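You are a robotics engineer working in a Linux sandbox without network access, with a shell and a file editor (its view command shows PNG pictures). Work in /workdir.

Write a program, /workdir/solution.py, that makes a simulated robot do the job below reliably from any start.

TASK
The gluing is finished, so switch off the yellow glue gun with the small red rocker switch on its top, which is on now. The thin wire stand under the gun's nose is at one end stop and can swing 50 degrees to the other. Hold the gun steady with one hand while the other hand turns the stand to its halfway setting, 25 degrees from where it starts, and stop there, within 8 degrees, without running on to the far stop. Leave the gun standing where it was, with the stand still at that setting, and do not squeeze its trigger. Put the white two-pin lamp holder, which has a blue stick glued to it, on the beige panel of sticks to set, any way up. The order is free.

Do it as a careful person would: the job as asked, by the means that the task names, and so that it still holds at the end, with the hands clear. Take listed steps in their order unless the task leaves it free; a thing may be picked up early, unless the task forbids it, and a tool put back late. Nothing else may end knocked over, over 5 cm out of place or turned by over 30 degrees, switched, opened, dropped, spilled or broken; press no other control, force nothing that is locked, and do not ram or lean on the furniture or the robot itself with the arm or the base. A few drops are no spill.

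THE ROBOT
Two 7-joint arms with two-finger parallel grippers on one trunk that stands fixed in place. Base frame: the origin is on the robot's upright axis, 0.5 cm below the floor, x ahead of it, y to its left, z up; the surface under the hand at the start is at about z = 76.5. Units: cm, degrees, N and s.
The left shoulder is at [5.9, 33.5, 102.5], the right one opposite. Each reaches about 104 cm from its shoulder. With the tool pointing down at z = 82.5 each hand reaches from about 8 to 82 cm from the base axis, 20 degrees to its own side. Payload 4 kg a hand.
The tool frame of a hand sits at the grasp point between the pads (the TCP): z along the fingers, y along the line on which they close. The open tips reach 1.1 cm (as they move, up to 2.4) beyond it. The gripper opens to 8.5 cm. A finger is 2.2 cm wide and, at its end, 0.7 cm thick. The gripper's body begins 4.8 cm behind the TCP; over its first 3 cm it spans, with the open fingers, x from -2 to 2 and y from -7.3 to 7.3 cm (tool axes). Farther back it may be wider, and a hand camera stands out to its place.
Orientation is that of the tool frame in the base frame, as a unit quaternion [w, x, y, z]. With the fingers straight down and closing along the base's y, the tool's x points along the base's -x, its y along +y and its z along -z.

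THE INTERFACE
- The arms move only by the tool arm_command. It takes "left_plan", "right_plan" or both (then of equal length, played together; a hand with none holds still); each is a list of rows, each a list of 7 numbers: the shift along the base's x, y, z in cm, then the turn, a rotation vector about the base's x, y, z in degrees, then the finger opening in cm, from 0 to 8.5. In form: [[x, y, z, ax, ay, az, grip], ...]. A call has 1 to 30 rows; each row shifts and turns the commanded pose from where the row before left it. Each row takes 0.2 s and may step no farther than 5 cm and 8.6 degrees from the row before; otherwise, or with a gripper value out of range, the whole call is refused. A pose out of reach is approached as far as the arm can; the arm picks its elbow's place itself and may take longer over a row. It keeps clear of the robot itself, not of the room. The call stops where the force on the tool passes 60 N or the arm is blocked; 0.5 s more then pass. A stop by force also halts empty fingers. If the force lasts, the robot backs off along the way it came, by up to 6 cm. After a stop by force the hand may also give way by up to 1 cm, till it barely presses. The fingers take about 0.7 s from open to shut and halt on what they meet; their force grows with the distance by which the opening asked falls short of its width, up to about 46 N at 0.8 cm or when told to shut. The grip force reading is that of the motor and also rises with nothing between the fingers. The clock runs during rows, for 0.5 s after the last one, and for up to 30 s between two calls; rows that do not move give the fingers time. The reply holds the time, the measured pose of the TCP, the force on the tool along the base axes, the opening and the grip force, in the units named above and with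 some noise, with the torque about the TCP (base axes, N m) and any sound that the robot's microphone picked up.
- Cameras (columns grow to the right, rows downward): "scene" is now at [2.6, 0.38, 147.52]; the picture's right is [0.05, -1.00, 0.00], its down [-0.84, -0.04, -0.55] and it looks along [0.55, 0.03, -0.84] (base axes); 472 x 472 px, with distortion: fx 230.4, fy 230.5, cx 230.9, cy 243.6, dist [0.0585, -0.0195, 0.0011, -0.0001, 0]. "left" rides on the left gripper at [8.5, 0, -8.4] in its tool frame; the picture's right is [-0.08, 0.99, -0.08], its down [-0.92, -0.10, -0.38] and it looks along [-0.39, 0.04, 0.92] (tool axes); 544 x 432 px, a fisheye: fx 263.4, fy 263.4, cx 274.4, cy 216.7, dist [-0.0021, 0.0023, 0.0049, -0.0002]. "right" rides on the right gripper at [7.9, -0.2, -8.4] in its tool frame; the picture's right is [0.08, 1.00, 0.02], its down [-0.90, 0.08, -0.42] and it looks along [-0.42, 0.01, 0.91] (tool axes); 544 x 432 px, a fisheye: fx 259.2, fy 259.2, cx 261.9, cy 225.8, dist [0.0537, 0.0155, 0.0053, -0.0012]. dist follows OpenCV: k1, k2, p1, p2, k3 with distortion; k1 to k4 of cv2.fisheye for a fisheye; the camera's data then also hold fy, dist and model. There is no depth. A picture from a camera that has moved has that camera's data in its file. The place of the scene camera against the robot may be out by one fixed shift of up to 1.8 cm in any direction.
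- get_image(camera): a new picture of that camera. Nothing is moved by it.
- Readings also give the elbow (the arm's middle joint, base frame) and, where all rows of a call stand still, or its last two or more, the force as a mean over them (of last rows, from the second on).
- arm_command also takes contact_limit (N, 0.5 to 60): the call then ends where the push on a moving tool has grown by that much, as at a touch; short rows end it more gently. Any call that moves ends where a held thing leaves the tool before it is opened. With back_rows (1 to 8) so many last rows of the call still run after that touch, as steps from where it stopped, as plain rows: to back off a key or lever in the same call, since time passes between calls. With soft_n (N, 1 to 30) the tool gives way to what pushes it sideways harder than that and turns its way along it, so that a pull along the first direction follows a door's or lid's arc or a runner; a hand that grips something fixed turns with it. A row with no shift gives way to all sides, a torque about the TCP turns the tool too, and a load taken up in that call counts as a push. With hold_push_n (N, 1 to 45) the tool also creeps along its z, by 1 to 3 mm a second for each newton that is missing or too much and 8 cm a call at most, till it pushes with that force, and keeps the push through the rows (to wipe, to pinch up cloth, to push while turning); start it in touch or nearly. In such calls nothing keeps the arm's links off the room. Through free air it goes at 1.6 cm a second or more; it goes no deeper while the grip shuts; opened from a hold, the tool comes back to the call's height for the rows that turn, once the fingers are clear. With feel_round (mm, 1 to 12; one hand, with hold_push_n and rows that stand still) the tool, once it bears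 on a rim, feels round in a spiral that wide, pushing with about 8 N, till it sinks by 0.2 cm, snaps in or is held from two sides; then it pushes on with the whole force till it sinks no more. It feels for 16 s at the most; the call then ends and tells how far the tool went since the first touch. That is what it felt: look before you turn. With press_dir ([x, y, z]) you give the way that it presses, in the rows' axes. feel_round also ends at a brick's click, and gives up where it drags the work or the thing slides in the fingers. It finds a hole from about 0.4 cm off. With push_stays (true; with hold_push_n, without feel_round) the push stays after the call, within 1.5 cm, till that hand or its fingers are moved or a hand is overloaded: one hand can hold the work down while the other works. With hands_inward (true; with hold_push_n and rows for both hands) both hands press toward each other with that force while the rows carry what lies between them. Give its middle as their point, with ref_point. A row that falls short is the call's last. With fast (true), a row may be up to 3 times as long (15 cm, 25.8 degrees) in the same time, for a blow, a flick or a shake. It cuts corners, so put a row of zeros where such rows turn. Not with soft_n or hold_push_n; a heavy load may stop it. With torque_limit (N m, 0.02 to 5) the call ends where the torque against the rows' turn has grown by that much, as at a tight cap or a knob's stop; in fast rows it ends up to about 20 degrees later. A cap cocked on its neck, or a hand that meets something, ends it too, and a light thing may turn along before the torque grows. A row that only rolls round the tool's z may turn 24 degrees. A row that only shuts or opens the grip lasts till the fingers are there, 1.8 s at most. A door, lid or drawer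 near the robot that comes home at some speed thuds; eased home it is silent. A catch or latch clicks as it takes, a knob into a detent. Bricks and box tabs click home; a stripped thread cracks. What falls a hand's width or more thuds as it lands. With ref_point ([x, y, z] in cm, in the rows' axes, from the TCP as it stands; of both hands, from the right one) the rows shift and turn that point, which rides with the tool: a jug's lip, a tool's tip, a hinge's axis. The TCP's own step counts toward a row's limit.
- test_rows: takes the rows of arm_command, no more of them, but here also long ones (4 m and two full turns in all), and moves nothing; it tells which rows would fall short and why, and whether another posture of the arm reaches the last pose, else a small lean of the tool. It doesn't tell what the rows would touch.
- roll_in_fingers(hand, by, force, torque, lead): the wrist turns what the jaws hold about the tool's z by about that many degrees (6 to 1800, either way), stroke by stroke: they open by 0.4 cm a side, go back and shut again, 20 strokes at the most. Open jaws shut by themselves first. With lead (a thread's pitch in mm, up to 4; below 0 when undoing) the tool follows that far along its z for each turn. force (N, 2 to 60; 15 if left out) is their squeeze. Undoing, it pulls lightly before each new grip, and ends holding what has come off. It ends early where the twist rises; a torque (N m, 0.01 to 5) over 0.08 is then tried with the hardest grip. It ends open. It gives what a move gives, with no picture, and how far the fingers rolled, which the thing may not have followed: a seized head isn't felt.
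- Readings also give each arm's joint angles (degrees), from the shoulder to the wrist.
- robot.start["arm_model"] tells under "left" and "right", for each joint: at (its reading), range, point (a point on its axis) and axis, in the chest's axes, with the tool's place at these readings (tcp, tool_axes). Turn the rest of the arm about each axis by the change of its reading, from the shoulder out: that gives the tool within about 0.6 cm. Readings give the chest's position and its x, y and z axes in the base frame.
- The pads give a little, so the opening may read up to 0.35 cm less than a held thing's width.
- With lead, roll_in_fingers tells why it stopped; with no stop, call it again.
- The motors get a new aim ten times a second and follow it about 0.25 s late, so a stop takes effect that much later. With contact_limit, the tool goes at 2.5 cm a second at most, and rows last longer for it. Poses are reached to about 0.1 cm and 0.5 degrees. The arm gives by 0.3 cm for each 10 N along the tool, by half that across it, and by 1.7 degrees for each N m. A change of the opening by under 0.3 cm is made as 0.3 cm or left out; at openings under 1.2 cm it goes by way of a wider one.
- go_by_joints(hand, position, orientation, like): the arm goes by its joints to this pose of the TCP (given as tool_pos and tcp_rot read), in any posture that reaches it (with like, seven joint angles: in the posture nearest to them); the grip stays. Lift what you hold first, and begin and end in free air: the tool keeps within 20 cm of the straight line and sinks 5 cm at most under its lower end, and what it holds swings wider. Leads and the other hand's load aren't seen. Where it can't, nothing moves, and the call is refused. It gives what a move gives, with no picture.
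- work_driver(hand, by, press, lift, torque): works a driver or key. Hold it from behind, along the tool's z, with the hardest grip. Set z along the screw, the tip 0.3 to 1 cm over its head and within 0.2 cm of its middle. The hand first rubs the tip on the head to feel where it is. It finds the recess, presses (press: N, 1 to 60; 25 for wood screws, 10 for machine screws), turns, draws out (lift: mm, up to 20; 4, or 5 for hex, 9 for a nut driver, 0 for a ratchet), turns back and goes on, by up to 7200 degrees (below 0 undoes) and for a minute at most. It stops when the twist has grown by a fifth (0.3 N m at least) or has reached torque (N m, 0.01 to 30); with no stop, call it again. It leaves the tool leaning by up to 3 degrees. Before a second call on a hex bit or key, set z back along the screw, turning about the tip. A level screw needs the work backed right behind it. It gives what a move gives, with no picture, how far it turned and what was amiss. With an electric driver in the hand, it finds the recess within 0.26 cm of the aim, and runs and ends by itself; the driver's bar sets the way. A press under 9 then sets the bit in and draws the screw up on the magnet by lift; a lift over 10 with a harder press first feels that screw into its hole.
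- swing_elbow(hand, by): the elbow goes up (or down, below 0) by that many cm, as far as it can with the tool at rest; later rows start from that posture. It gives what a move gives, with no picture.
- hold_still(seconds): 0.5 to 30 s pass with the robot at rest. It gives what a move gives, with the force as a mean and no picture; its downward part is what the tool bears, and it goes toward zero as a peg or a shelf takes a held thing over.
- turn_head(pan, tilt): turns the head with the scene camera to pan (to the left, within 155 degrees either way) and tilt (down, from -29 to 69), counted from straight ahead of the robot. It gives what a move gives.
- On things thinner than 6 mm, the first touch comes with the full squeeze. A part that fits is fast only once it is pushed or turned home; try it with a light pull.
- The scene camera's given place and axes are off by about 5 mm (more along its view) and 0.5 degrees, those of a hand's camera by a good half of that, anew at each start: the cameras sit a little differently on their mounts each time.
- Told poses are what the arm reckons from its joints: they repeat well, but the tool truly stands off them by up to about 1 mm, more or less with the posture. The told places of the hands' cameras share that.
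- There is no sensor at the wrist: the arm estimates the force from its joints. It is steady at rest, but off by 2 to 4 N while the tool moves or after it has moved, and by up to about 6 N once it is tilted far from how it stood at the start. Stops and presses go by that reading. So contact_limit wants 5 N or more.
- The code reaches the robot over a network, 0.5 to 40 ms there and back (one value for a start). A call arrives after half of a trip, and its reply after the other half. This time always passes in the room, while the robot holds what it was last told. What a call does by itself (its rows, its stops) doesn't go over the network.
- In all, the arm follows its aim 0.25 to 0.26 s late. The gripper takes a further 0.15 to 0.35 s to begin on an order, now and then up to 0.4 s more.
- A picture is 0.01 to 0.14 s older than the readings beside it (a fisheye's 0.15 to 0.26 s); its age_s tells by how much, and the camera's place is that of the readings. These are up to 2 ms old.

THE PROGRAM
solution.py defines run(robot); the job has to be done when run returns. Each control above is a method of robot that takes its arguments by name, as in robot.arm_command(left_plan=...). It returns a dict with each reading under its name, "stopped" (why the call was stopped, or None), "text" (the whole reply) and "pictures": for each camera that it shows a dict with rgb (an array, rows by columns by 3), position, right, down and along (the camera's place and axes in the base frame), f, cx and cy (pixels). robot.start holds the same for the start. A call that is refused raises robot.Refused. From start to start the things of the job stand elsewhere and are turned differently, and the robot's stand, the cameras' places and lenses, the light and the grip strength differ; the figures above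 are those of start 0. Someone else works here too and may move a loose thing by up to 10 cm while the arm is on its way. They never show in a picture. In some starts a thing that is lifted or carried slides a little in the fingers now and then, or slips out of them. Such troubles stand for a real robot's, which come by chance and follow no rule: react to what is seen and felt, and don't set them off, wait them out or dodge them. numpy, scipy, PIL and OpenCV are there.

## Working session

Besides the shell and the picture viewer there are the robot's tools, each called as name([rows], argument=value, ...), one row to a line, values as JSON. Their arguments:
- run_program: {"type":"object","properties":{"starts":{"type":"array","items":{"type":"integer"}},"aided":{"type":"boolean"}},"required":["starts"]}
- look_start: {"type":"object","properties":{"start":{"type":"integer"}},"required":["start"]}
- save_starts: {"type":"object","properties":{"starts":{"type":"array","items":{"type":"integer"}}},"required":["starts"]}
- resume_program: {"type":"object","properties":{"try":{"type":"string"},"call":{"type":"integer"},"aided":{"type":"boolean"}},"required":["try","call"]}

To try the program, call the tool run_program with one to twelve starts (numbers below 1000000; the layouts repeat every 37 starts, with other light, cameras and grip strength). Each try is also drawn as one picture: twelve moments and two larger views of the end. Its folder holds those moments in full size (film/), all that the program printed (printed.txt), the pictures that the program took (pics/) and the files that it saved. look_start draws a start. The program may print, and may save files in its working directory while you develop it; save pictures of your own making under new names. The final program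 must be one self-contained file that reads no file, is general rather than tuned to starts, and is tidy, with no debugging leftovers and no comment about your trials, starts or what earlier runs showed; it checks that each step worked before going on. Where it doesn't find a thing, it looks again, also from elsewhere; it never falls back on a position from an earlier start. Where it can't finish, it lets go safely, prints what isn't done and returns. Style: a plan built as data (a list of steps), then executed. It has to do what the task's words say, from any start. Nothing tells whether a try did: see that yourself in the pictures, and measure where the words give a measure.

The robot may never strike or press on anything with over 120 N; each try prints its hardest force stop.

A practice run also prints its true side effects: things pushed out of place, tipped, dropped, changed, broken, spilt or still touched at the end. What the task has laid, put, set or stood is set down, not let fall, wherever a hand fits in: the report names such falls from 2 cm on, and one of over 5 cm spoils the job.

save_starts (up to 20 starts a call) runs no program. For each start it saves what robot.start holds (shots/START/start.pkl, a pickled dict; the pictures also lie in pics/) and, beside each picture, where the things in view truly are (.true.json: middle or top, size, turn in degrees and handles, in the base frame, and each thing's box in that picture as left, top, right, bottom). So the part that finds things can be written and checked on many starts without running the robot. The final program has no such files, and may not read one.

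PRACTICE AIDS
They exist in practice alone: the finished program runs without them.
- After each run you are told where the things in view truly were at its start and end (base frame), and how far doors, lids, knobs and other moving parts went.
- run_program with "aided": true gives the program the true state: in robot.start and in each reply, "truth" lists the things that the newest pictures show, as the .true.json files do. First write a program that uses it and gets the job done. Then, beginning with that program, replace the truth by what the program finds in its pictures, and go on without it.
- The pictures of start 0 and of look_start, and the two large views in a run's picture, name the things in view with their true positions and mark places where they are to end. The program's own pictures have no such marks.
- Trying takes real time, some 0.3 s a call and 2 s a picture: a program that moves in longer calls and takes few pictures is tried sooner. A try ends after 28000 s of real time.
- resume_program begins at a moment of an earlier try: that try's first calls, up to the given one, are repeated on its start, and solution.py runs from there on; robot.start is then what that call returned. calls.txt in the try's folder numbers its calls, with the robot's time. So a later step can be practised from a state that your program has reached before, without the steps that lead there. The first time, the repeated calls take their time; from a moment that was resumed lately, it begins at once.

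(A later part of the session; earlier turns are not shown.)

run_program(starts=[103,110,111,112,113,114,115,116,117,118], aided=false)

```text
start 103: the program ran to its end; ended at 368 s after 299 calls; force stops 0; side effects: none; picture: runs/025_start103/film.png
truly, at the start (base frame, cm): glue gun switch middle [83.0, -7.1, 88.8], turned to 10.0 degrees (shut -10.0, open 10.0); glue gun middle [82.7, -7.8, 80.4], turned 84.0 degrees; wire stand middle [83.4, -1.2, 77.8], turned to 0.0 degrees (shut 0.0, open 50.0); lamp holder middle [76.4, 14.3, 79.3], turned 171.0 degrees; stick panel middle [42.7, -8.2, 76.8], turned 3.0 degrees; lid middle [64.4, 7.3, 97.6], turned 84.0 degrees; hot glue stick middle [59.7, -26.8, 77.5], turned -88.0 degrees; popsicle stick middle [58.3, -15.5, 76.7], turned 44.0 degrees; hot glue stick middle [61.5, -26.9, 77.5], turned -86.0 degrees; hot glue stick middle [63.2, -27.1, 77.5], turned -88.0 degrees; refill tray middle [62.4, -26.9, 77.4], turned -87.0 degrees; hot glue stick middle [64.8, -26.6, 77.5], turned -86.0 degrees; popsicle stick middle [61.1, -9.3, 76.7], turned 28.0 degrees; wooden peg middle [51.4, -41.1, 77.1], turned -127.0 degrees; beige peg jaw middle [52.2, -41.5, 77.1], turned to -0.0 degrees (shut 0.0, open 19.0); stick lamp shade middle [36.8, 23.9, 81.0], turned -104.0 degrees
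truly, at the end (base frame, cm): glue gun middle [82.6, -7.5, 80.2], turned 82.0 degrees; lamp holder middle [42.9, -8.4, 79.7], turned 172.0 degrees; stick panel middle [42.7, -8.2, 76.8], turned 3.0 degrees; beige peg jaw middle [52.2, -41.5, 77.1], turned to -0.0 degrees (shut 0.0, open 19.0); wooden peg middle [51.4, -41.1, 77.1], turned -127.0 degrees; wooden peg middle [62.6, -48.9, 77.1], turned -54.0 degrees; brown peg jaw middle [63.2, -48.2, 77.1], turned to -0.0 degrees (shut 0.0, open 19.0); stick lamp shade middle [36.8, 23.9, 81.0], turned -104.0 degrees; lid middle [64.4, 7.3, 97.6], turned 84.0 degrees; popsicle stick middle [57.6, 49.8, 76.7], turned -15.0 degrees; hot glue stick middle [59.7, -26.8, 77.5], turned -88.0 degrees; hot glue stick middle [61.5, -26.9, 77.5], turned -86.0 degrees; hot glue stick middle [63.2, -27.1, 77.5], turned -88.0 degrees; popsicle stick middle [57.7, 52.2, 76.7], turned -5.0 degrees; refill tray middle [62.4, -26.9, 77.4], turned -87.0 degrees; hot glue stick middle [64.8, -26.6, 77.5], turned -86.0 degrees
truly, parts that move: glue gun switch turns from -10 (shut) to 10 (open) degrees: 10 at the start, -10 to 10 on the way, -10 at the end; wire stand turns from 0 (shut) to 50 (open) degrees: 0 at the start, 0 to 25.1 on the way, 25.1 at the end; beige peg jaw turns from 0 (shut) to 19 (open) degrees: -0 at the start, -0 to -0 on the way, -0 at the end; brown peg jaw turns from 0 (shut) to 19 (open) degrees: -0 at the start, -0 to -0 on the way, -0 at the end; glue gun trigger turns from 0 (shut) to 20 (open) degrees: -0 at the start, -0 to -0 on the way, -0 at the end; first table socket switch turns from -10 (shut) to 10 (open) degrees: -10 at the start, -10 to -10 on the way, -10 at the end; second table socket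 switch turns from -10 (shut) to 10 (open) degrees: -10 at the start, -10 to -10 on the way, -10 at the end; third table socket switch turns from -10 (shut) to 10 (open) degrees: -10 at the start, -10 to -10 on the way, -10 at the end
All done.

start 110: the program ran to its end; ended at 362 s after 295 calls; force stops 0; side effects: none; picture: runs/025_start110/film.png
truly, at the start (base frame, cm): glue gun middle [77.3, -17.6, 80.6], turned 80.0 degrees; wire stand middle [78.5, -11.1, 78.1], turned to 0.0 degrees (shut 0.0, open 50.0); lamp holder middle [70.1, 6.8, 79.6], turned 156.0 degrees; stick panel middle [28.7, -13.9, 77.0], turned -158.0 degrees; lid middle [60.4, -6.0, 97.9], turned 106.0 degrees; stick lamp shade middle [40.3, 13.0, 81.2], turned -32.0 degrees; hot glue stick middle [52.9, -34.7, 77.7], turned -93.0 degrees; hot glue stick middle [54.5, -35.0, 77.7], turned -91.0 degrees; hot glue stick middle [56.2, -35.2, 77.7], turned -93.0 degrees; refill tray middle [55.4, -35.0, 77.6], turned -92.0 degrees; hot glue stick middle [57.9, -34.9, 77.7], turned -91.0 degrees; water bottle middle [60.0, -6.5, 87.6], turned 106.0 degrees; popsicle stick middle [51.6, -24.4, 76.9], turned 13.0 degrees; popsicle stick middle [54.4, -21.2, 76.9], turned -14.0 degrees; wooden peg middle [50.1, -53.0, 77.3], turned -93.0 degrees; popsicle stick middle [48.0, -6.7, 76.9], turned 160.0 degrees
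truly, at the end (base frame, cm): glue gun middle [77.1, -17.2, 80.4], turned 80.0 degrees; wire stand middle [78.0, -12.1, 77.9], turned to 29.9 degrees (shut 0.0, open 50.0); lamp holder middle [29.0, -13.9, 80.0], turned 156.0 degrees; stick panel middle [28.7, -14.0, 77.0], turned -158.0 degrees; hot glue stick middle [56.2, -35.2, 77.7], turned -93.0 degrees; hot glue stick middle [54.5, -35.0, 77.7], turned -91.0 degrees; hot glue stick middle [52.9, -34.7, 77.7], turned -93.0 degrees; hot glue stick middle [57.9, -34.9, 77.7], turned -91.0 degrees; popsicle stick middle [47.5, 38.0, 76.9], turned -70.0 degrees; refill tray middle [55.4, -35.0, 77.6], turned -92.0 degrees; popsicle stick middle [57.1, 44.2, 76.9], turned -10.0 degrees; beige peg jaw middle [50.9, -52.7, 77.3], turned to -0.0 degrees (shut 0.0, open 19.0); wooden peg middle [50.1, -53.0, 77.3], turned -93.0 degrees; popsicle stick middle [54.3, 48.8, 76.9], turned 9.0 degrees; brown peg jaw middle [54.5, -54.9, 77.3], turned to -0.0 degrees (shut 0.0, open 19.0); wooden peg middle [53.6, -55.1, 77.3], turned -92.0 degrees
truly, parts that move: wire stand turns from 0 (shut) to 50 (open) degrees: 0 at the start, 0 to 29.9 on the way, 29.9 at the end; beige peg jaw turns from 0 (shut) to 19 (open) degrees: -0 at the start, -0 to -0 on the way, -0 at the end; brown peg jaw turns from 0 (shut) to 19 (open) degrees: -0 at the start, -0 to -0 on the way, -0 at the end; glue gun switch turns from -10 (shut) to 10 (open) degrees: 10 at the start, -10 to 10 on the way, -10 at the end; glue gun trigger turns from 0 (shut) to 20 (open) degrees: -0 at the start, -0 to -0 on the way, -0 at the end; first table socket switch turns from -10 (shut) to 10 (open) degrees: -10 at the start, -10 to -10 on the way,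 -10 at the end; second table socket switch turns from -10 (shut) to 10 (open) degrees: -10 at the start, -10 to -10 on the way, -10 at the end; third table socket switch turns from -10 (shut) to 10 (open) degrees: -10 at the start, -10 to -10 on the way, -10 at the end
All done.

start 111: the program ran to its end; ended at 334 s after 270 calls; force stops 0; side effects: none; picture: runs/025_start111/film.png
truly, at the start (base frame, cm): glue gun middle [81.4, -15.4, 80.3], turned 75.0 degrees; wire stand middle [83.2, -9.1, 77.7], turned to 0.0 degrees (shut 0.0, open 50.0); lamp holder middle [77.1, 9.1, 79.2], turned 137.0 degrees; stick panel middle [31.0, 15.4, 76.7], turned 175.0 degrees; lid middle [62.1, 26.1, 97.5], turned 29.0 degrees; hot glue stick middle [55.6, -30.4, 77.4], turned -98.0 degrees; hot glue stick middle [57.3, -30.8, 77.4], turned -96.0 degrees; hot glue stick middle [59.0, -31.2, 77.4], turned -98.0 degrees; refill tray middle [58.2, -30.9, 77.3], turned -97.0 degrees; hot glue stick middle [60.7, -31.0, 77.4], turned -96.0 degrees; wooden peg middle [49.0, -42.6, 77.0], turned -143.0 degrees; beige peg jaw middle [49.7, -43.1, 77.0], turned to -0.0 degrees (shut 0.0, open 19.0); stick lamp shade middle [48.8, 27.9, 80.9], turned -85.0 degrees; popsicle stick middle [62.4, -22.1, 76.6], turned -24.0 degrees; water bottle middle [62.1, 26.1, 87.1], turned 29.0 degrees; popsicle stick middle [59.8, -12.3, 76.6], turned 40.0 degrees
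truly, at the end (base frame, cm): glue gun middle [81.3, -15.3, 80.1], turned 74.0 degrees; lamp holder middle [31.4, 15.5, 79.6], turned 137.0 degrees; stick panel middle [31.0, 15.4, 76.7], turned 175.0 degrees; lid middle [62.1, 26.1, 97.5], turned 29.0 degrees; water bottle middle [62.1, 26.1, 87.1], turned 29.0 degrees; stick lamp shade middle [48.8, 27.9, 80.9], turned -85.0 degrees; beige peg jaw middle [49.7, -43.1, 77.0], turned to -0.0 degrees (shut 0.0, open 19.0); wooden peg middle [49.0, -42.6, 77.0], turned -143.0 degrees; hot glue stick middle [57.3, -30.8, 77.4], turned -96.0 degrees; hot glue stick middle [59.0, -31.2, 77.4], turned -98.0 degrees; hot glue stick middle [55.6, -30.4, 77.4], turned -98.0 degrees; wooden peg middle [50.2, -51.5, 77.0], turned -151.0 degrees; brown peg jaw middle [50.8, -52.1, 77.0], turned to -0.0 degrees (shut 0.0, open 19.0); hot glue stick middle [60.7, -31.0, 77.4], turned -96.0 degrees; refill tray middle [58.2, -30.9, 77.3], turned -97.0 degrees; bead jar lid middle [74.8, 24.9, 85.4], turned -157.0 degrees
truly, parts that move: wire stand turns from 0 (shut) to 50 (open) degrees: 0 at the start, 0 to 23.8 on the way, 23.8 at the end; beige peg jaw turns from 0 (shut) to 19 (open) degrees: -0 at the start, -0 to -0 on the way, -0 at the end; brown peg jaw turns from 0 (shut) to 19 (open) degrees: -0 at the start, -0 to -0 on the way, -0 at the end; glue gun switch turns from -10 (shut) to 10 (open) degrees: 10 at the start, -10 to 10 on the way, -10 at the end; glue gun trigger turns from 0 (shut) to 20 (open) degrees: -0 at the start, -0 to -0 on the way, -0 at the end; first table socket switch turns from -10 (shut) to 10 (open) degrees: -10 at the start, -10 to -10 on the way, -10 at the end; second table socket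 switch turns from -10 (shut) to 10 (open) degrees: -10 at the start, -10 to -10 on the way, -10 at the end; third table socket switch turns from -10 (shut) to 10 (open) degrees: -10 at the start, -10 to -10 on the way, -10 at the end
All done.

start 112: the program ran to its end; ended at 351 s after 292 calls; force stops 0; side effects: none; picture: runs/025_start112/film.png
truly, at the start (base frame, cm): glue gun switch middle [80.2, -13.7, 89.1], turned to 10.0 degrees (shut -10.0, open 10.0); glue gun middle [79.8, -14.3, 80.6], turned 78.0 degrees; wire stand middle [81.2, -7.9, 78.1], turned to 0.0 degrees (shut 0.0, open 50.0); lamp holder middle [75.9, 8.5, 79.5], turned 169.0 degrees; stick panel middle [38.6, -17.3, 77.0], turned -55.0 degrees; hot glue stick middle [54.9, -30.8, 77.7], turned -94.0 degrees; hot glue stick middle [56.6, -31.1, 77.7], turned -92.0 degrees; hot glue stick middle [58.3, -31.4, 77.7], turned -94.0 degrees; popsicle stick middle [54.4, -18.6, 76.9], turned -21.0 degrees; refill tray middle [57.5, -31.1, 77.6], turned -93.0 degrees; hot glue stick middle [60.0, -31.1, 77.7], turned -92.0 degrees; stick lamp shade middle [46.2, 22.4, 81.2], turned -65.0 degrees; popsicle stick middle [57.9, -13.0, 76.9], turned 78.0 degrees; brown peg jaw middle [53.4, -42.7, 77.3], turned to -0.0 degrees (shut 0.0, open 19.0); wooden peg middle [52.8, -43.4, 77.3], turned -57.0 degrees; wooden peg middle [43.0, -48.0, 77.3], turned -129.0 degrees
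truly, at the end (base frame, cm): glue gun middle [79.6, -14.0, 80.4], turned 77.0 degrees; wire stand middle [80.8, -8.8, 77.9], turned to 25.3 degrees (shut 0.0, open 50.0); lamp holder middle [39.0, -17.4, 79.9], turned 169.0 degrees; stick panel middle [38.7, -17.4, 77.0], turned -55.0 degrees; bead jar lid middle [69.3, 26.1, 85.7], turned -155.0 degrees; brown peg jaw middle [53.4, -42.7, 77.3], turned to -0.0 degrees (shut 0.0, open 19.0); wooden peg middle [52.8, -43.4, 77.3], turned -57.0 degrees; stick lamp shade middle [46.2, 22.4, 81.2], turned -65.0 degrees; hot glue stick middle [56.6, -31.1, 77.7], turned -92.0 degrees; hot glue stick middle [58.3, -31.4, 77.7], turned -94.0 degrees; hot glue stick middle [54.9, -30.8, 77.7], turned -94.0 degrees; hot glue stick middle [60.0, -31.1, 77.7], turned -92.0 degrees; popsicle stick middle [54.7, 45.9, 76.9], turned -17.0 degrees; refill tray middle [57.5, -31.1, 77.6], turned -93.0 degrees; beige peg jaw middle [43.9, -48.3, 77.3], turned to -0.0 degrees (shut 0.0, open 19.0); wooden peg middle [43.0, -48.0, 77.3], turned -129.0 degrees
truly, parts that move: glue gun switch turns from -10 (shut) to 10 (open) degrees: 10 at the start, -10 to 10 on the way, -10 at the end; wire stand turns from 0 (shut) to 50 (open) degrees: 0 at the start, 0 to 25.3 on the way, 25.3 at the end; brown peg jaw turns from 0 (shut) to 19 (open) degrees: -0 at the start, -0 to -0 on the way, -0 at the end; beige peg jaw turns from 0 (shut) to 19 (open) degrees: -0 at the start, -0 to -0 on the way, -0 at the end; glue gun trigger turns from 0 (shut) to 20 (open) degrees: -0 at the start, -0 to -0 on the way, -0 at the end; first table socket switch turns from -10 (shut) to 10 (open) degrees: -10 at the start, -10 to -10 on the way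, -10 at the end; second table socket switch turns from -10 (shut) to 10 (open) degrees: -10 at the start, -10 to -10 on the way, -10 at the end; third table socket switch turns from -10 (shut) to 10 (open) degrees: -10 at the start, -10 to -10 on the way, -10 at the end
All done.

start 113: the program ran to its end; ended at 330 s after 270 calls; force stops 0; side effects: none; picture: runs/025_start113/film.png
truly, at the start (base frame, cm): glue gun middle [86.0, -8.1, 80.4], turned 87.0 degrees; wire stand middle [86.4, -1.5, 77.8], turned to 0.0 degrees (shut 0.0, open 50.0); lamp holder middle [78.2, 15.4, 79.3], turned 164.0 degrees; stick panel middle [48.2, -12.9, 76.8], turned 157.0 degrees; lid middle [46.4, -34.6, 97.6], turned 12.0 degrees; stick lamp shade middle [44.0, 27.7, 81.0], turned -26.0 degrees; water bottle middle [46.4, -34.6, 87.2], turned 12.0 degrees; popsicle stick middle [56.2, 43.9, 76.7], turned -3.0 degrees; popsicle stick middle [54.0, 1.4, 76.7], turned -146.0 degrees; popsicle stick middle [62.6, -13.0, 76.7], turned 62.0 degrees; square-ended popsicle stick middle [78.8, 17.0, 79.4], turned -2.0 degrees; hot glue stick middle [63.8, -28.1, 77.5], turned -86.0 degrees; popsicle stick middle [58.4, 50.8, 76.7], turned -3.0 degrees; hot glue stick middle [65.5, -28.1, 77.5], turned -84.0 degrees; popsicle stick middle [76.6, 11.0, 76.7], turned 175.0 degrees; refill tray middle [66.4, -28.0, 77.4], turned -85.0 degrees
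truly, at the end (base frame, cm): glue gun middle [85.7, -7.9, 80.3], turned 84.0 degrees; wire stand middle [86.2, -2.5, 77.7], turned to 23.8 degrees (shut 0.0, open 50.0); lamp holder middle [48.4, -12.8, 79.7], turned 164.0 degrees; stick panel middle [48.2, -12.9, 76.8], turned 157.0 degrees; lid middle [46.4, -34.6, 97.6], turned 12.0 degrees; water bottle middle [46.4, -34.6, 87.2], turned 12.0 degrees; stick lamp shade middle [44.0, 27.7, 81.0], turned -26.0 degrees; wooden peg middle [58.0, -46.5, 77.1], turned -80.0 degrees; beige peg jaw middle [58.7, -46.2, 77.1], turned to -0.0 degrees (shut 0.0, open 19.0); popsicle stick middle [56.2, 43.9, 76.7], turned -3.0 degrees; wooden peg middle [67.3, -46.9, 77.1], turned -104.0 degrees; brown peg jaw middle [68.2, -46.8, 77.1], turned to -0.0 degrees (shut 0.0, open 19.0); hot glue stick middle [63.8, -28.1, 77.5], turned -86.0 degrees; popsicle stick middle [58.4, 50.8, 76.7], turned -3.0 degrees; hot glue stick middle [65.5, -28.1, 77.5], turned -84.0 degrees; hot glue stick middle [67.3, -28.1, 77.5], turned -86.0 degrees
truly, parts that move: wire stand turns from 0 (shut) to 50 (open) degrees: 0 at the start, 0 to 23.8 on the way, 23.8 at the end; beige peg jaw turns from 0 (shut) to 19 (open) degrees: -0 at the start, -0 to -0 on the way, -0 at the end; brown peg jaw turns from 0 (shut) to 19 (open) degrees: -0 at the start, -0 to -0 on the way, -0 at the end; glue gun switch turns from -10 (shut) to 10 (open) degrees: 10 at the start, -10 to 10 on the way, -10 at the end; glue gun trigger turns from 0 (shut) to 20 (open) degrees: -0 at the start, -0 to -0 on the way, -0 at the end; first table socket switch turns from -10 (shut) to 10 (open) degrees: -10 at the start, -10 to -10 on the way, -10 at the end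; second table socket switch turns from -10 (shut) to 10 (open) degrees: -10 at the start, -10 to -10 on the way, -10 at the end; third table socket switch turns from -10 (shut) to 10 (open) degrees: -10 at the start, -10 to -10 on the way, -10 at the end
All done.

start 114: the program ran to its end; ended at 319 s after 248 calls; force stops 0; side effects: none; picture: runs/025_start114/film.png
truly, at the start (base frame, cm): glue gun switch middle [82.1, -4.7, 88.7], turned to 10.0 degrees (shut -10.0, open 10.0); glue gun middle [81.9, -5.5, 80.2], turned 87.0 degrees; wire stand middle [82.2, 1.1, 77.6], turned to 0.0 degrees (shut 0.0, open 50.0); lamp holder middle [74.4, 16.1, 79.1], turned 161.0 degrees; stick panel middle [41.7, -15.3, 76.6], turned -142.0 degrees; lid middle [55.8, 14.4, 97.4], turned 48.0 degrees; bead jar lid middle [53.6, -33.0, 85.3], turned -168.0 degrees; popsicle stick middle [56.8, -17.1, 76.5], turned 42.0 degrees; water bottle middle [55.8, 14.4, 87.0], turned 48.0 degrees; bead jar middle [53.6, -33.0, 81.0], turned -168.0 degrees; stick lamp shade middle [41.4, 29.1, 80.8], turned -98.0 degrees; popsicle stick middle [59.8, -9.8, 76.5], turned 25.0 degrees; hot glue stick middle [60.1, -25.8, 77.3], turned -85.0 degrees; hot glue stick middle [61.8, -25.8, 77.3], turned -83.0 degrees; refill tray middle [62.7, -25.7, 77.2], turned -84.0 degrees; hot glue stick middle [63.5, -25.8, 77.3], turned -85.0 degrees
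truly, at the end (base frame, cm): glue gun middle [82.0, -5.4, 80.0], turned 87.0 degrees; lamp holder middle [41.7, -15.1, 79.5], turned 166.0 degrees; stick panel middle [41.7, -15.3, 76.6], turned -142.0 degrees; bead jar lid middle [53.6, -33.0, 85.3], turned -168.0 degrees; lid middle [55.8, 14.4, 97.4], turned 48.0 degrees; bead jar middle [53.6, -33.0, 81.0], turned -168.0 degrees; stick lamp shade middle [41.4, 29.1, 80.8], turned -98.0 degrees; beige peg jaw middle [55.1, -47.3, 76.9], turned to -0.0 degrees (shut 0.0, open 19.0); wooden peg middle [54.1, -47.6, 76.9], turned -91.0 degrees; wooden peg middle [59.8, -45.5, 76.9], turned -72.0 degrees; brown peg jaw middle [60.6, -44.9, 76.9], turned to -0.0 degrees (shut 0.0, open 19.0); water bottle middle [55.8, 14.4, 87.0], turned 48.0 degrees; popsicle stick middle [46.9, 50.1, 76.5], turned -59.0 degrees; hot glue stick middle [60.1, -25.8, 77.3], turned -85.0 degrees; popsicle stick middle [53.5, 52.9, 76.5], turned -2.0 degrees; hot glue stick middle [61.8, -25.8, 77.3], turned -83.0 degrees
truly, parts that move: glue gun switch turns from -10 (shut) to 10 (open) degrees: 10 at the start, -10 to 10 on the way, -10 at the end; wire stand turns from 0 (shut) to 50 (open) degrees: 0 at the start, 0 to 22.8 on the way, 22.8 at the end; beige peg jaw turns from 0 (shut) to 19 (open) degrees: -0 at the start, -0 to -0 on the way, -0 at the end; brown peg jaw turns from 0 (shut) to 19 (open) degrees: -0 at the start, -0 to -0 on the way, -0 at the end; glue gun trigger turns from 0 (shut) to 20 (open) degrees: -0 at the start, -0 to -0 on the way, -0 at the end; first table socket switch turns from -10 (shut) to 10 (open) degrees: -10 at the start, -10 to -10 on the way, -10 at the end; second table socket switch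 turns from -10 (shut) to 10 (open) degrees: -10 at the start, -10 to -10 on the way, -10 at the end; third table socket switch turns from -10 (shut) to 10 (open) degrees: -10 at the start, -10 to -10 on the way, -10 at the end
All done.

start 115: the program ran to its end; ended at 367 s after 314 calls; force stops 0; side effects: none; picture: runs/025_start115/film.png
truly, at the start (base frame, cm): glue gun switch middle [86.3, -10.7, 89.1], turned to 10.0 degrees (shut -10.0, open 10.0); glue gun middle [86.0, -11.4, 80.6], turned 84.0 degrees; wire stand middle [86.7, -4.8, 78.0], turned to 0.0 degrees (shut 0.0, open 50.0); lamp holder middle [79.1, 12.3, 79.5], turned 172.0 degrees; stick panel middle [41.9, -2.5, 77.0], turned -95.0 degrees; lid middle [62.4, 14.8, 97.8], turned 126.0 degrees; bead jar lid middle [60.3, -10.1, 85.8], turned 80.0 degrees; stick lamp shade middle [49.1, 16.7, 81.2], turned -102.0 degrees; water bottle middle [62.4, 14.8, 87.4], turned 126.0 degrees; bead jar middle [60.3, -10.0, 81.5], turned 80.0 degrees; popsicle stick middle [61.1, -21.0, 76.9], turned 24.0 degrees; hot glue stick middle [63.2, -30.6, 77.7], turned -88.0 degrees; hot glue stick middle [64.9, -30.7, 77.7], turned -86.0 degrees; refill tray middle [65.8, -30.6, 77.6], turned -87.0 degrees; hot glue stick middle [66.6, -30.8, 77.7], turned -88.0 degrees; hot glue stick middle [68.3, -30.3, 77.7], turned -86.0 degrees
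truly, at the end (base frame, cm): glue gun middle [86.4, -11.3, 80.4], turned 81.0 degrees; lamp holder middle [41.8, -1.8, 79.9], turned 137.0 degrees; stick panel middle [41.9, -2.5, 77.0], turned -95.0 degrees; lid middle [62.4, 14.8, 97.8], turned 126.0 degrees; wooden peg middle [59.3, -44.3, 77.3], turned -30.0 degrees; beige peg jaw middle [59.5, -43.5, 77.3], turned to -0.0 degrees (shut 0.0, open 19.0); popsicle stick middle [53.5, 44.1, 76.9], turned -4.0 degrees; hot glue stick middle [63.2, -30.6, 77.7], turned -88.0 degrees; wooden peg middle [65.6, -50.2, 77.3], turned -117.0 degrees; hot glue stick middle [64.9, -30.7, 77.7], turned -86.0 degrees; water bottle middle [62.4, 14.8, 87.4], turned 126.0 degrees; brown peg jaw middle [66.4, -50.3, 77.3], turned to -0.0 degrees (shut 0.0, open 19.0); stick lamp shade middle [49.1, 16.7, 81.2], turned -102.0 degrees; hot glue stick middle [66.6, -30.8, 77.7], turned -88.0 degrees; refill tray middle [65.8, -30.6, 77.6], turned -87.0 degrees; popsicle stick middle [60.6, 48.4, 76.9], turned -5.0 degrees
truly, parts that move: glue gun switch turns from -10 (shut) to 10 (open) degrees: 10 at the start, -10 to 10 on the way, -10 at the end; wire stand turns from 0 (shut) to 50 (open) degrees: 0 at the start, 0 to 26.5 on the way, 24.4 at the end; beige peg jaw turns from 0 (shut) to 19 (open) degrees: -0 at the start, -0 to -0 on the way, -0 at the end; brown peg jaw turns from 0 (shut) to 19 (open) degrees: -0 at the start, -0 to -0 on the way, -0 at the end; glue gun trigger turns from 0 (shut) to 20 (open) degrees: -0 at the start, -0 to -0 on the way, -0 at the end; first table socket switch turns from -10 (shut) to 10 (open) degrees: -10 at the start, -10 to -10 on the way, -10 at the end; second table socket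 switch turns from -10 (shut) to 10 (open) degrees: -10 at the start, -10 to -10 on the way, -10 at the end; third table socket switch turns from -10 (shut) to 10 (open) degrees: -10 at the start, -10 to -10 on the way, -10 at the end
All done.

start 116: the program ran to its end; ended at 315 s after 248 calls; force stops 0; side effects: none; picture: runs/025_start116/film.png
truly, at the start (base frame, cm): glue gun middle [80.6, -10.5, 80.6], turned 78.0 degrees; wire stand middle [81.9, -4.0, 78.0], turned to 0.0 degrees (shut 0.0, open 50.0); lamp holder middle [76.0, 13.6, 79.5], turned 139.0 degrees; stick panel middle [38.2, 1.6, 76.9], turned -106.0 degrees; stick lamp shade middle [46.6, 25.8, 81.1], turned -118.0 degrees; hot glue stick middle [55.7, -27.0, 77.7], turned -94.0 degrees; hot glue stick middle [57.4, -27.3, 77.7], turned -92.0 degrees; hot glue stick middle [59.1, -27.6, 77.7], turned -94.0 degrees; refill tray middle [58.3, -27.3, 77.5], turned -93.0 degrees; wooden peg middle [47.6, -39.1, 77.3], turned -141.0 degrees; popsicle stick middle [59.1, -15.9, 76.8], turned 8.0 degrees; beige peg jaw middle [48.4, -39.7, 77.3], turned to -0.0 degrees (shut 0.0, open 19.0); popsicle stick middle [55.7, -8.6, 76.8], turned 71.0 degrees; hot glue stick middle [60.8, -27.3, 77.7], turned -92.0 degrees; popsicle stick middle [58.2, 0.2, 76.8], turned -122.0 degrees; popsicle stick middle [55.4, 44.9, 76.8], turned -61.0 degrees
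truly, at the end (base frame, cm): glue gun middle [80.5, -10.3, 80.4], turned 77.0 degrees; lamp holder middle [38.2, 2.3, 79.9], turned 139.0 degrees; stick panel middle [38.2, 1.6, 76.9], turned -106.0 degrees; stick lamp shade middle [46.6, 25.8, 81.1], turned -118.0 degrees; brown peg jaw middle [54.9, -48.4, 77.3], turned to -0.0 degrees (shut 0.0, open 19.0); beige peg jaw middle [48.4, -39.7, 77.3], turned to -0.0 degrees (shut 0.0, open 19.0); wooden peg middle [54.3, -49.1, 77.3], turned -54.0 degrees; wooden peg middle [47.6, -39.1, 77.3], turned -141.0 degrees; popsicle stick middle [55.4, 44.9, 76.8], turned -61.0 degrees; hot glue stick middle [57.4, -27.3, 77.7], turned -92.0 degrees; hot glue stick middle [59.1, -27.6, 77.7], turned -94.0 degrees; hot glue stick middle [55.7, -27.0, 77.7], turned -94.0 degrees; hot glue stick middle [60.8, -27.3, 77.7], turned -92.0 degrees; refill tray middle [58.3, -27.3, 77.5], turned -93.0 degrees; popsicle stick middle [61.9, 51.8, 76.8], turned -11.0 degrees; popsicle stick middle [59.2, 56.4, 76.8], turned 8.0 degrees
truly, parts that move: wire stand turns from 0 (shut) to 50 (open) degrees: 0 at the start, 0 to 24 on the way, 24 at the end; beige peg jaw turns from 0 (shut) to 19 (open) degrees: -0 at the start, -0 to -0 on the way, -0 at the end; brown peg jaw turns from 0 (shut) to 19 (open) degrees: -0 at the start, -0 to -0 on the way, -0 at the end; glue gun switch turns from -10 (shut) to 10 (open) degrees: 10 at the start, -10 to 10 on the way, -10 at the end; glue gun trigger turns from 0 (shut) to 20 (open) degrees: -0 at the start, -0 to -0 on the way, -0 at the end; first table socket switch turns from -10 (shut) to 10 (open) degrees: -10 at the start, -10 to -10 on the way, -10 at the end; second table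 socket switch turns from -10 (shut) to 10 (open) degrees: -10 at the start, -10 to -10 on the way, -10 at the end; third table socket switch turns from -10 (shut) to 10 (open) degrees: -10 at the start, -10 to -10 on the way, -10 at the end
All done.

start 117: the program ran to its end; ended at 354 s after 292 calls; force stops 0; side effects: none; picture: runs/025_start117/film.png
truly, at the start (base frame, cm): glue gun middle [79.1, -17.4, 79.1], turned 78.0 degrees; wire stand middle [80.5, -10.9, 76.6], turned to 0.0 degrees (shut 0.0, open 50.0); lamp holder middle [72.1, 7.2, 78.1], turned 144.0 degrees; stick panel middle [41.2, -12.0, 75.5], turned 148.0 degrees; stick lamp shade middle [40.7, 15.1, 79.7], turned -107.0 degrees; hot glue stick middle [54.2, -33.8, 76.2], turned -94.0 degrees; hot glue stick middle [55.8, -34.1, 76.2], turned -92.0 degrees; bead jar lid middle [60.6, 23.1, 84.2], turned -54.0 degrees; hot glue stick middle [57.5, -34.4, 76.2], turned -94.0 degrees; refill tray middle [56.7, -34.2, 76.1], turned -93.0 degrees; popsicle stick middle [56.0, -22.0, 75.4], turned -39.0 degrees; hot glue stick middle [59.3, -34.1, 76.2], turned -92.0 degrees; popsicle stick middle [59.3, -19.7, 75.4], turned -35.0 degrees; beige peg jaw middle [47.7, -46.1, 75.8], turned to -0.0 degrees (shut 0.0, open 19.0); wooden peg middle [47.3, -47.0, 75.8], turned -41.0 degrees; bead jar middle [60.6, 23.1, 80.0], turned -54.0 degrees
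truly, at the end (base frame, cm): glue gun middle [79.1, -17.1, 78.9], turned 77.0 degrees; wire stand middle [80.3, -12.0, 76.4], turned to 25.6 degrees (shut 0.0, open 50.0); lamp holder middle [41.5, -11.7, 78.5], turned 144.0 degrees; stick panel middle [41.2, -12.0, 75.5], turned 148.0 degrees; bead jar lid middle [60.6, 23.1, 84.2], turned -54.0 degrees; hot glue stick middle [55.8, -34.1, 76.2], turned -92.0 degrees; hot glue stick middle [57.5, -34.4, 76.2], turned -94.0 degrees; popsicle stick middle [52.2, 36.3, 75.4], turned -69.0 degrees; hot glue stick middle [54.2, -33.8, 76.2], turned -94.0 degrees; hot glue stick middle [59.3, -34.1, 76.2], turned -92.0 degrees; beige peg jaw middle [47.7, -46.1, 75.8], turned to -0.0 degrees (shut 0.0, open 19.0); refill tray middle [56.7, -34.2, 76.1], turned -93.0 degrees; wooden peg middle [47.3, -47.0, 75.8], turned -41.0 degrees; bead jar middle [60.6, 23.1, 80.0], turned -54.0 degrees; wooden peg middle [55.1, -54.8, 75.8], turned -113.0 degrees; brown peg jaw middle [56.0, -54.9, 75.8], turned to -0.0 degrees (shut 0.0, open 19.0)
truly, parts that move: wire stand turns from 0 (shut) to 50 (open) degrees: 0 at the start, 0 to 25.6 on the way, 25.6 at the end; beige peg jaw turns from 0 (shut) to 19 (open) degrees: -0 at the start, -0 to -0 on the way, -0 at the end; brown peg jaw turns from 0 (shut) to 19 (open) degrees: -0 at the start, -0 to -0 on the way, -0 at the end; glue gun switch turns from -10 (shut) to 10 (open) degrees: 10 at the start, -10 to 10 on the way, -10 at the end; glue gun trigger turns from 0 (shut) to 20 (open) degrees: -0 at the start, -0 to -0 on the way, -0 at the end; first table socket switch turns from -10 (shut) to 10 (open) degrees: -10 at the start, -10 to -10 on the way, -10 at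 the end; second table socket switch turns from -10 (shut) to 10 (open) degrees: -10 at the start, -10 to -10 on the way, -10 at the end; third table socket switch turns from -10 (shut) to 10 (open) degrees: -10 at the start, -10 to -10 on the way, -10 at the end
All done.

start 118: the program ran to its end; ended at 360 s after 292 calls; force stops 0; side effects: none; picture: runs/025_start118/film.png
truly, at the start (base frame, cm): glue gun middle [83.4, -13.0, 80.0], turned 77.0 degrees; lamp holder middle [78.1, 11.3, 78.9], turned 170.0 degrees; stick panel middle [45.4, -11.2, 76.4], turned 108.0 degrees; stick lamp shade middle [54.0, 28.1, 80.6], turned -138.0 degrees; lid middle [68.2, -0.9, 97.2], turned -72.0 degrees; water bottle middle [68.2, -0.9, 86.8], turned -72.0 degrees; popsicle stick middle [60.3, 3.5, 76.3], turned -161.0 degrees; hot glue stick middle [58.1, -28.8, 77.1], turned -96.0 degrees; wooden peg middle [47.5, -42.2, 76.7], turned -80.0 degrees; beige peg jaw middle [48.3, -41.8, 76.7], turned to -0.0 degrees (shut 0.0, open 19.0); hot glue stick middle [59.8, -29.1, 77.1], turned -94.0 degrees; popsicle stick middle [51.8, -18.8, 76.3], turned 20.0 degrees; popsicle stick middle [62.4, -1.6, 76.3], turned 152.0 degrees; hot glue stick middle [61.4, -29.5, 77.1], turned -96.0 degrees; refill tray middle [60.7, -29.2, 77.0], turned -95.0 degrees; hot glue stick middle [63.2, -29.2, 77.1], turned -94.0 degrees
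truly, at the end (base frame, cm): glue gun middle [83.3, -12.8, 79.8], turned 75.0 degrees; wire stand middle [84.7, -7.6, 77.3], turned to 24.7 degrees (shut 0.0, open 50.0); lamp holder middle [45.3, -11.1, 79.3], turned 170.0 degrees; stick panel middle [45.4, -11.2, 76.4], turned 108.0 degrees; stick lamp shade middle [54.0, 28.1, 80.6], turned -138.0 degrees; wooden peg middle [57.4, -42.4, 76.7], turned -64.0 degrees; brown peg jaw middle [58.1, -41.9, 76.7], turned to -0.0 degrees (shut 0.0, open 19.0); beige peg jaw middle [48.3, -41.8, 76.7], turned to -0.0 degrees (shut 0.0, open 19.0); wooden peg middle [47.5, -42.2, 76.7], turned -80.0 degrees; hot glue stick middle [58.1, -28.8, 77.1], turned -96.0 degrees; hot glue stick middle [59.8, -29.1, 77.1], turned -94.0 degrees; hot glue stick middle [61.4, -29.5, 77.1], turned -96.0 degrees; hot glue stick middle [63.2, -29.2, 77.1], turned -94.0 degrees; refill tray middle [60.7, -29.2, 77.0], turned -95.0 degrees; popsicle stick middle [64.1, 43.3, 76.3], turned -85.0 degrees; popsicle stick middle [66.6, 49.8, 76.3], turned -13.0 degrees
truly, parts that move: beige peg jaw turns from 0 (shut) to 19 (open) degrees: -0 at the start, -0 to -0 on the way, -0 at the end; brown peg jaw turns from 0 (shut) to 19 (open) degrees: -0 at the start, -0 to -0 on the way, -0 at the end; glue gun switch turns from -10 (shut) to 10 (open) degrees: 10 at the start, -10 to 10 on the way, -10 at the end; wire stand turns from 0 (shut) to 50 (open) degrees: 0 at the start, 0 to 24.7 on the way, 24.7 at the end; glue gun trigger turns from 0 (shut) to 20 (open) degrees: -0 at the start, -0 to -0 on the way, -0 at the end; first table socket switch turns from -10 (shut) to 10 (open) degrees: -10 at the start, -10 to -10 on the way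, -10 at the end; second table socket switch turns from -10 (shut) to 10 (open) degrees: -10 at the start, -10 to -10 on the way, -10 at the end; third table socket switch turns from -10 (shut) to 10 (open) degrees: -10 at the start, -10 to -10 on the way, -10 at the end
All done.
```

```bash
cd /workdir/dev; rm -rf src_bak_025; cp -r src src_bak_025; python brief.py 025; grep -n -A12 "== turn the stand" ../runs/025_start110/log.txt | head -40; grep -A12 "== let go" ../runs/025_start110/log.txt
```

```text
025_start103 L.73/.64 L.98/.67 carry_(d0.68 c0.06 top6.6) P.61 stop P.92 L.96/.59 s1.25,-0.5,1=None g0.95 stop g0.98 s-1,-3,0=None g0.95 stop g0.91 s1.5,-2.25,0.25=None g0.94 click g0.72 s2,-3.75,0.75=None s22,20.25,23=None s24.5,21.75,24.25=None P.92 L.96/.55
025_start110 L.75/.65 L.98/.7 carry_(d1.05 c0.02 top9.6) P.72 stop P.93 L.96/.53 s2.25,-2.5,-0.25=None g0.93 stop g0.88 s1,-1.75,-0.25=None g0.90 click g0.72 s2.25,-3.25,-1.75=None s18.25,14.75,16.25=None s24.75,23.5,24.75=None s29,29,30.25=None P.95 L.96/.52
025_start111 L.79/.68 L.97/.68 carry_(d0.20 c0.00 top6.7) P.6 stop P.96 L.96/.52 s1.5,-1.25,0.5=None g0.94 click g0.72 s2.25,-2,-0.5=None s18.25,17,19.25=None s23.5,21,22=None s22.5,22.75,24.25=None P.96 L.97/.51
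025_start112 L.79/.63 L.98/.69 carry_(d0.00 c0.00 top6.5) P.7 P.94 L.96/.58 s-0.75,-1.75,0.75=None g0.92 click g0.72 s0.75,-2.25,0=None s21,17.25,21=None s21.5,19,21=None s23.5,20.25,23.5=None s25,24.75,25.25=None P.93 L.96/.62
025_start113 L.82/.63 L.98/.69 carry_(d0.00 c0.01 top6.8) P.62 stop P.94 L.97/.59 s2.25,-0.75,2=None g0.92 click g0.75 s6.5,-1.25,2.5=None s12.5,10.5,12.25=None s22.75,22.5,22.75=None s24,23.75,24.5=None P.93 L.95/.57
025_start114 L.8/.64 L.98/.7 carry_(d0.00 c0.00 top6.6) P.7 stop P.92 L.92/.62 s1.5,-1.25,0=None g0.93 click g0.71 s1.25,-2.25,0.5=None s22.75,19.5,22.5=None s24,21,22.25=None P.94 L.94/.69
025_start115 L.72/.66 L.98/.71 carry_(d0.33 c0.02 top6.6) P.77 stop P.93 L.96/.58 s2,-0.5,1.25=None g0.91 click g0.74 s2.75,1.25,1.5=None s17.75,16.75,17.25=None s22.25,20.75,21.25=None s26.5,26.75,27.75=None s25.25,23,23.75=None s24.25,24.5,25.25=None P.93 L.97/.57
025_start116 L.78/.72 L.98/.69 carry_(d0.00 c0.00 top6.6) P.62 stop P.96 L.97/.57 s0.5,None,0.25=None g0.94 click g0.73 s2,-3.5,0.25=None s21.75,19.75,22=None s23.25,23.25,24.5=None P.94 L.97/.6
025_start117 L.84/.67 L.98/.66 carry_(d0.00 c0.00 top6.8) P.72 stop P.94 L.94/.6 s1.5,0.5,1.25=None g0.91 click g0.75 s2.75,0.25,0.25=None s13,13,12.5=None s21.5,19,20.75=None s24.25,23.25,24.5=None s23.75,24.25,25.25=None P.96 L.94/.55
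025_start118 L.79/.66 L.98/.74 carry_(d0.40 c0.01 top6.7) P.7 stop P.96 L.97/.62 sNone,-0.25,1.75=None g0.98 click g0.73 s2.5,-1,0=None s10.25,9.5,10=None s16.5,14.5,16.5=None s24,24,25.75=None s23,23.75,25=None P.95 L.97/.6
55:== turn the stand halfway t 258.7 shot 40 call 184
56-   confirm glue gun 0.85 of 0.88
57-   stand [2.25, -3.25, -1.75] None None
58-   choose push_stand dislike 0.33 crowd 0.04 [75.22 -9.63 80.2 ] hd -49 tilt 36 top 7.3
59-   confirm glue gun 0.84 of 0.88
60-   stand [18.25, 14.75, 16.25] None None
61-   choose push_stand dislike 0.33 crowd 0.03 [75.3  -9.62 80.2 ] hd -49 tilt 36 top 7.3
62-   confirm glue gun 0.84 of 0.88
63-   stand [24.75, 23.5, 24.75] None None
64-   cpu 5.0 w 0.0 2.92 [ 40  50   0  54  16  43 -52] [-12  69  -6  46 -38  71 -76]
65-== let go of the glue gun t 308.3 shot 49 call 244
66-   cpu 0.0 w 0.0 6.53 [ 40  50   0  54  16  43 -52] [-17  57  -5  56 -38  70 -76]
67-== check that the gun stands with its stand halfway t 316.1 shot 49 call 248
== let go of the glue gun t 308.3 shot 49 call 244
   cpu 0.0 w 0.0 6.53 [ 40  50   0  54  16  43 -52] [-17  57  -5  56 -38  70 -76]
== check that the gun stands with its stand halfway t 316.1 shot 49 call 248
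   sight glue gun [0.92 0.8 ] [ 78.2  -10.83  80.36] up [0.02 0.   1.  ]
   stand [29.0, 29.0, 30.25] None None
   cpu 1.9 w 0.0 6.53 [ 39  51   0  54  17  43 -53] [-17  57  -4  55 -38  70 -76]
== check that the lamp holder lies on the panel t 333.5 shot 52 call 267
   sight panel of sticks [0.95 0.94] [ 28.79 -13.93  77.37] up [-0.  0.  1.]
   sight lamp holder [0.96 0.52 0.49 0.48] [ 28.76 -14.38  77.25] up [-0.   -0.02  1.  ]
   cpu 7.6 w 5.51 6.53 [  38   31  -41   98   32   48 -100] [-34  24  -6  72 -32  87 -53]
== take the hands away t 357.6 shot 55 call 287
   cpu 0.0 w 5.51 6.53 [-36   2 -15  98 -24  60  26] [-35  25  -6  72 -33  88 -53]
```

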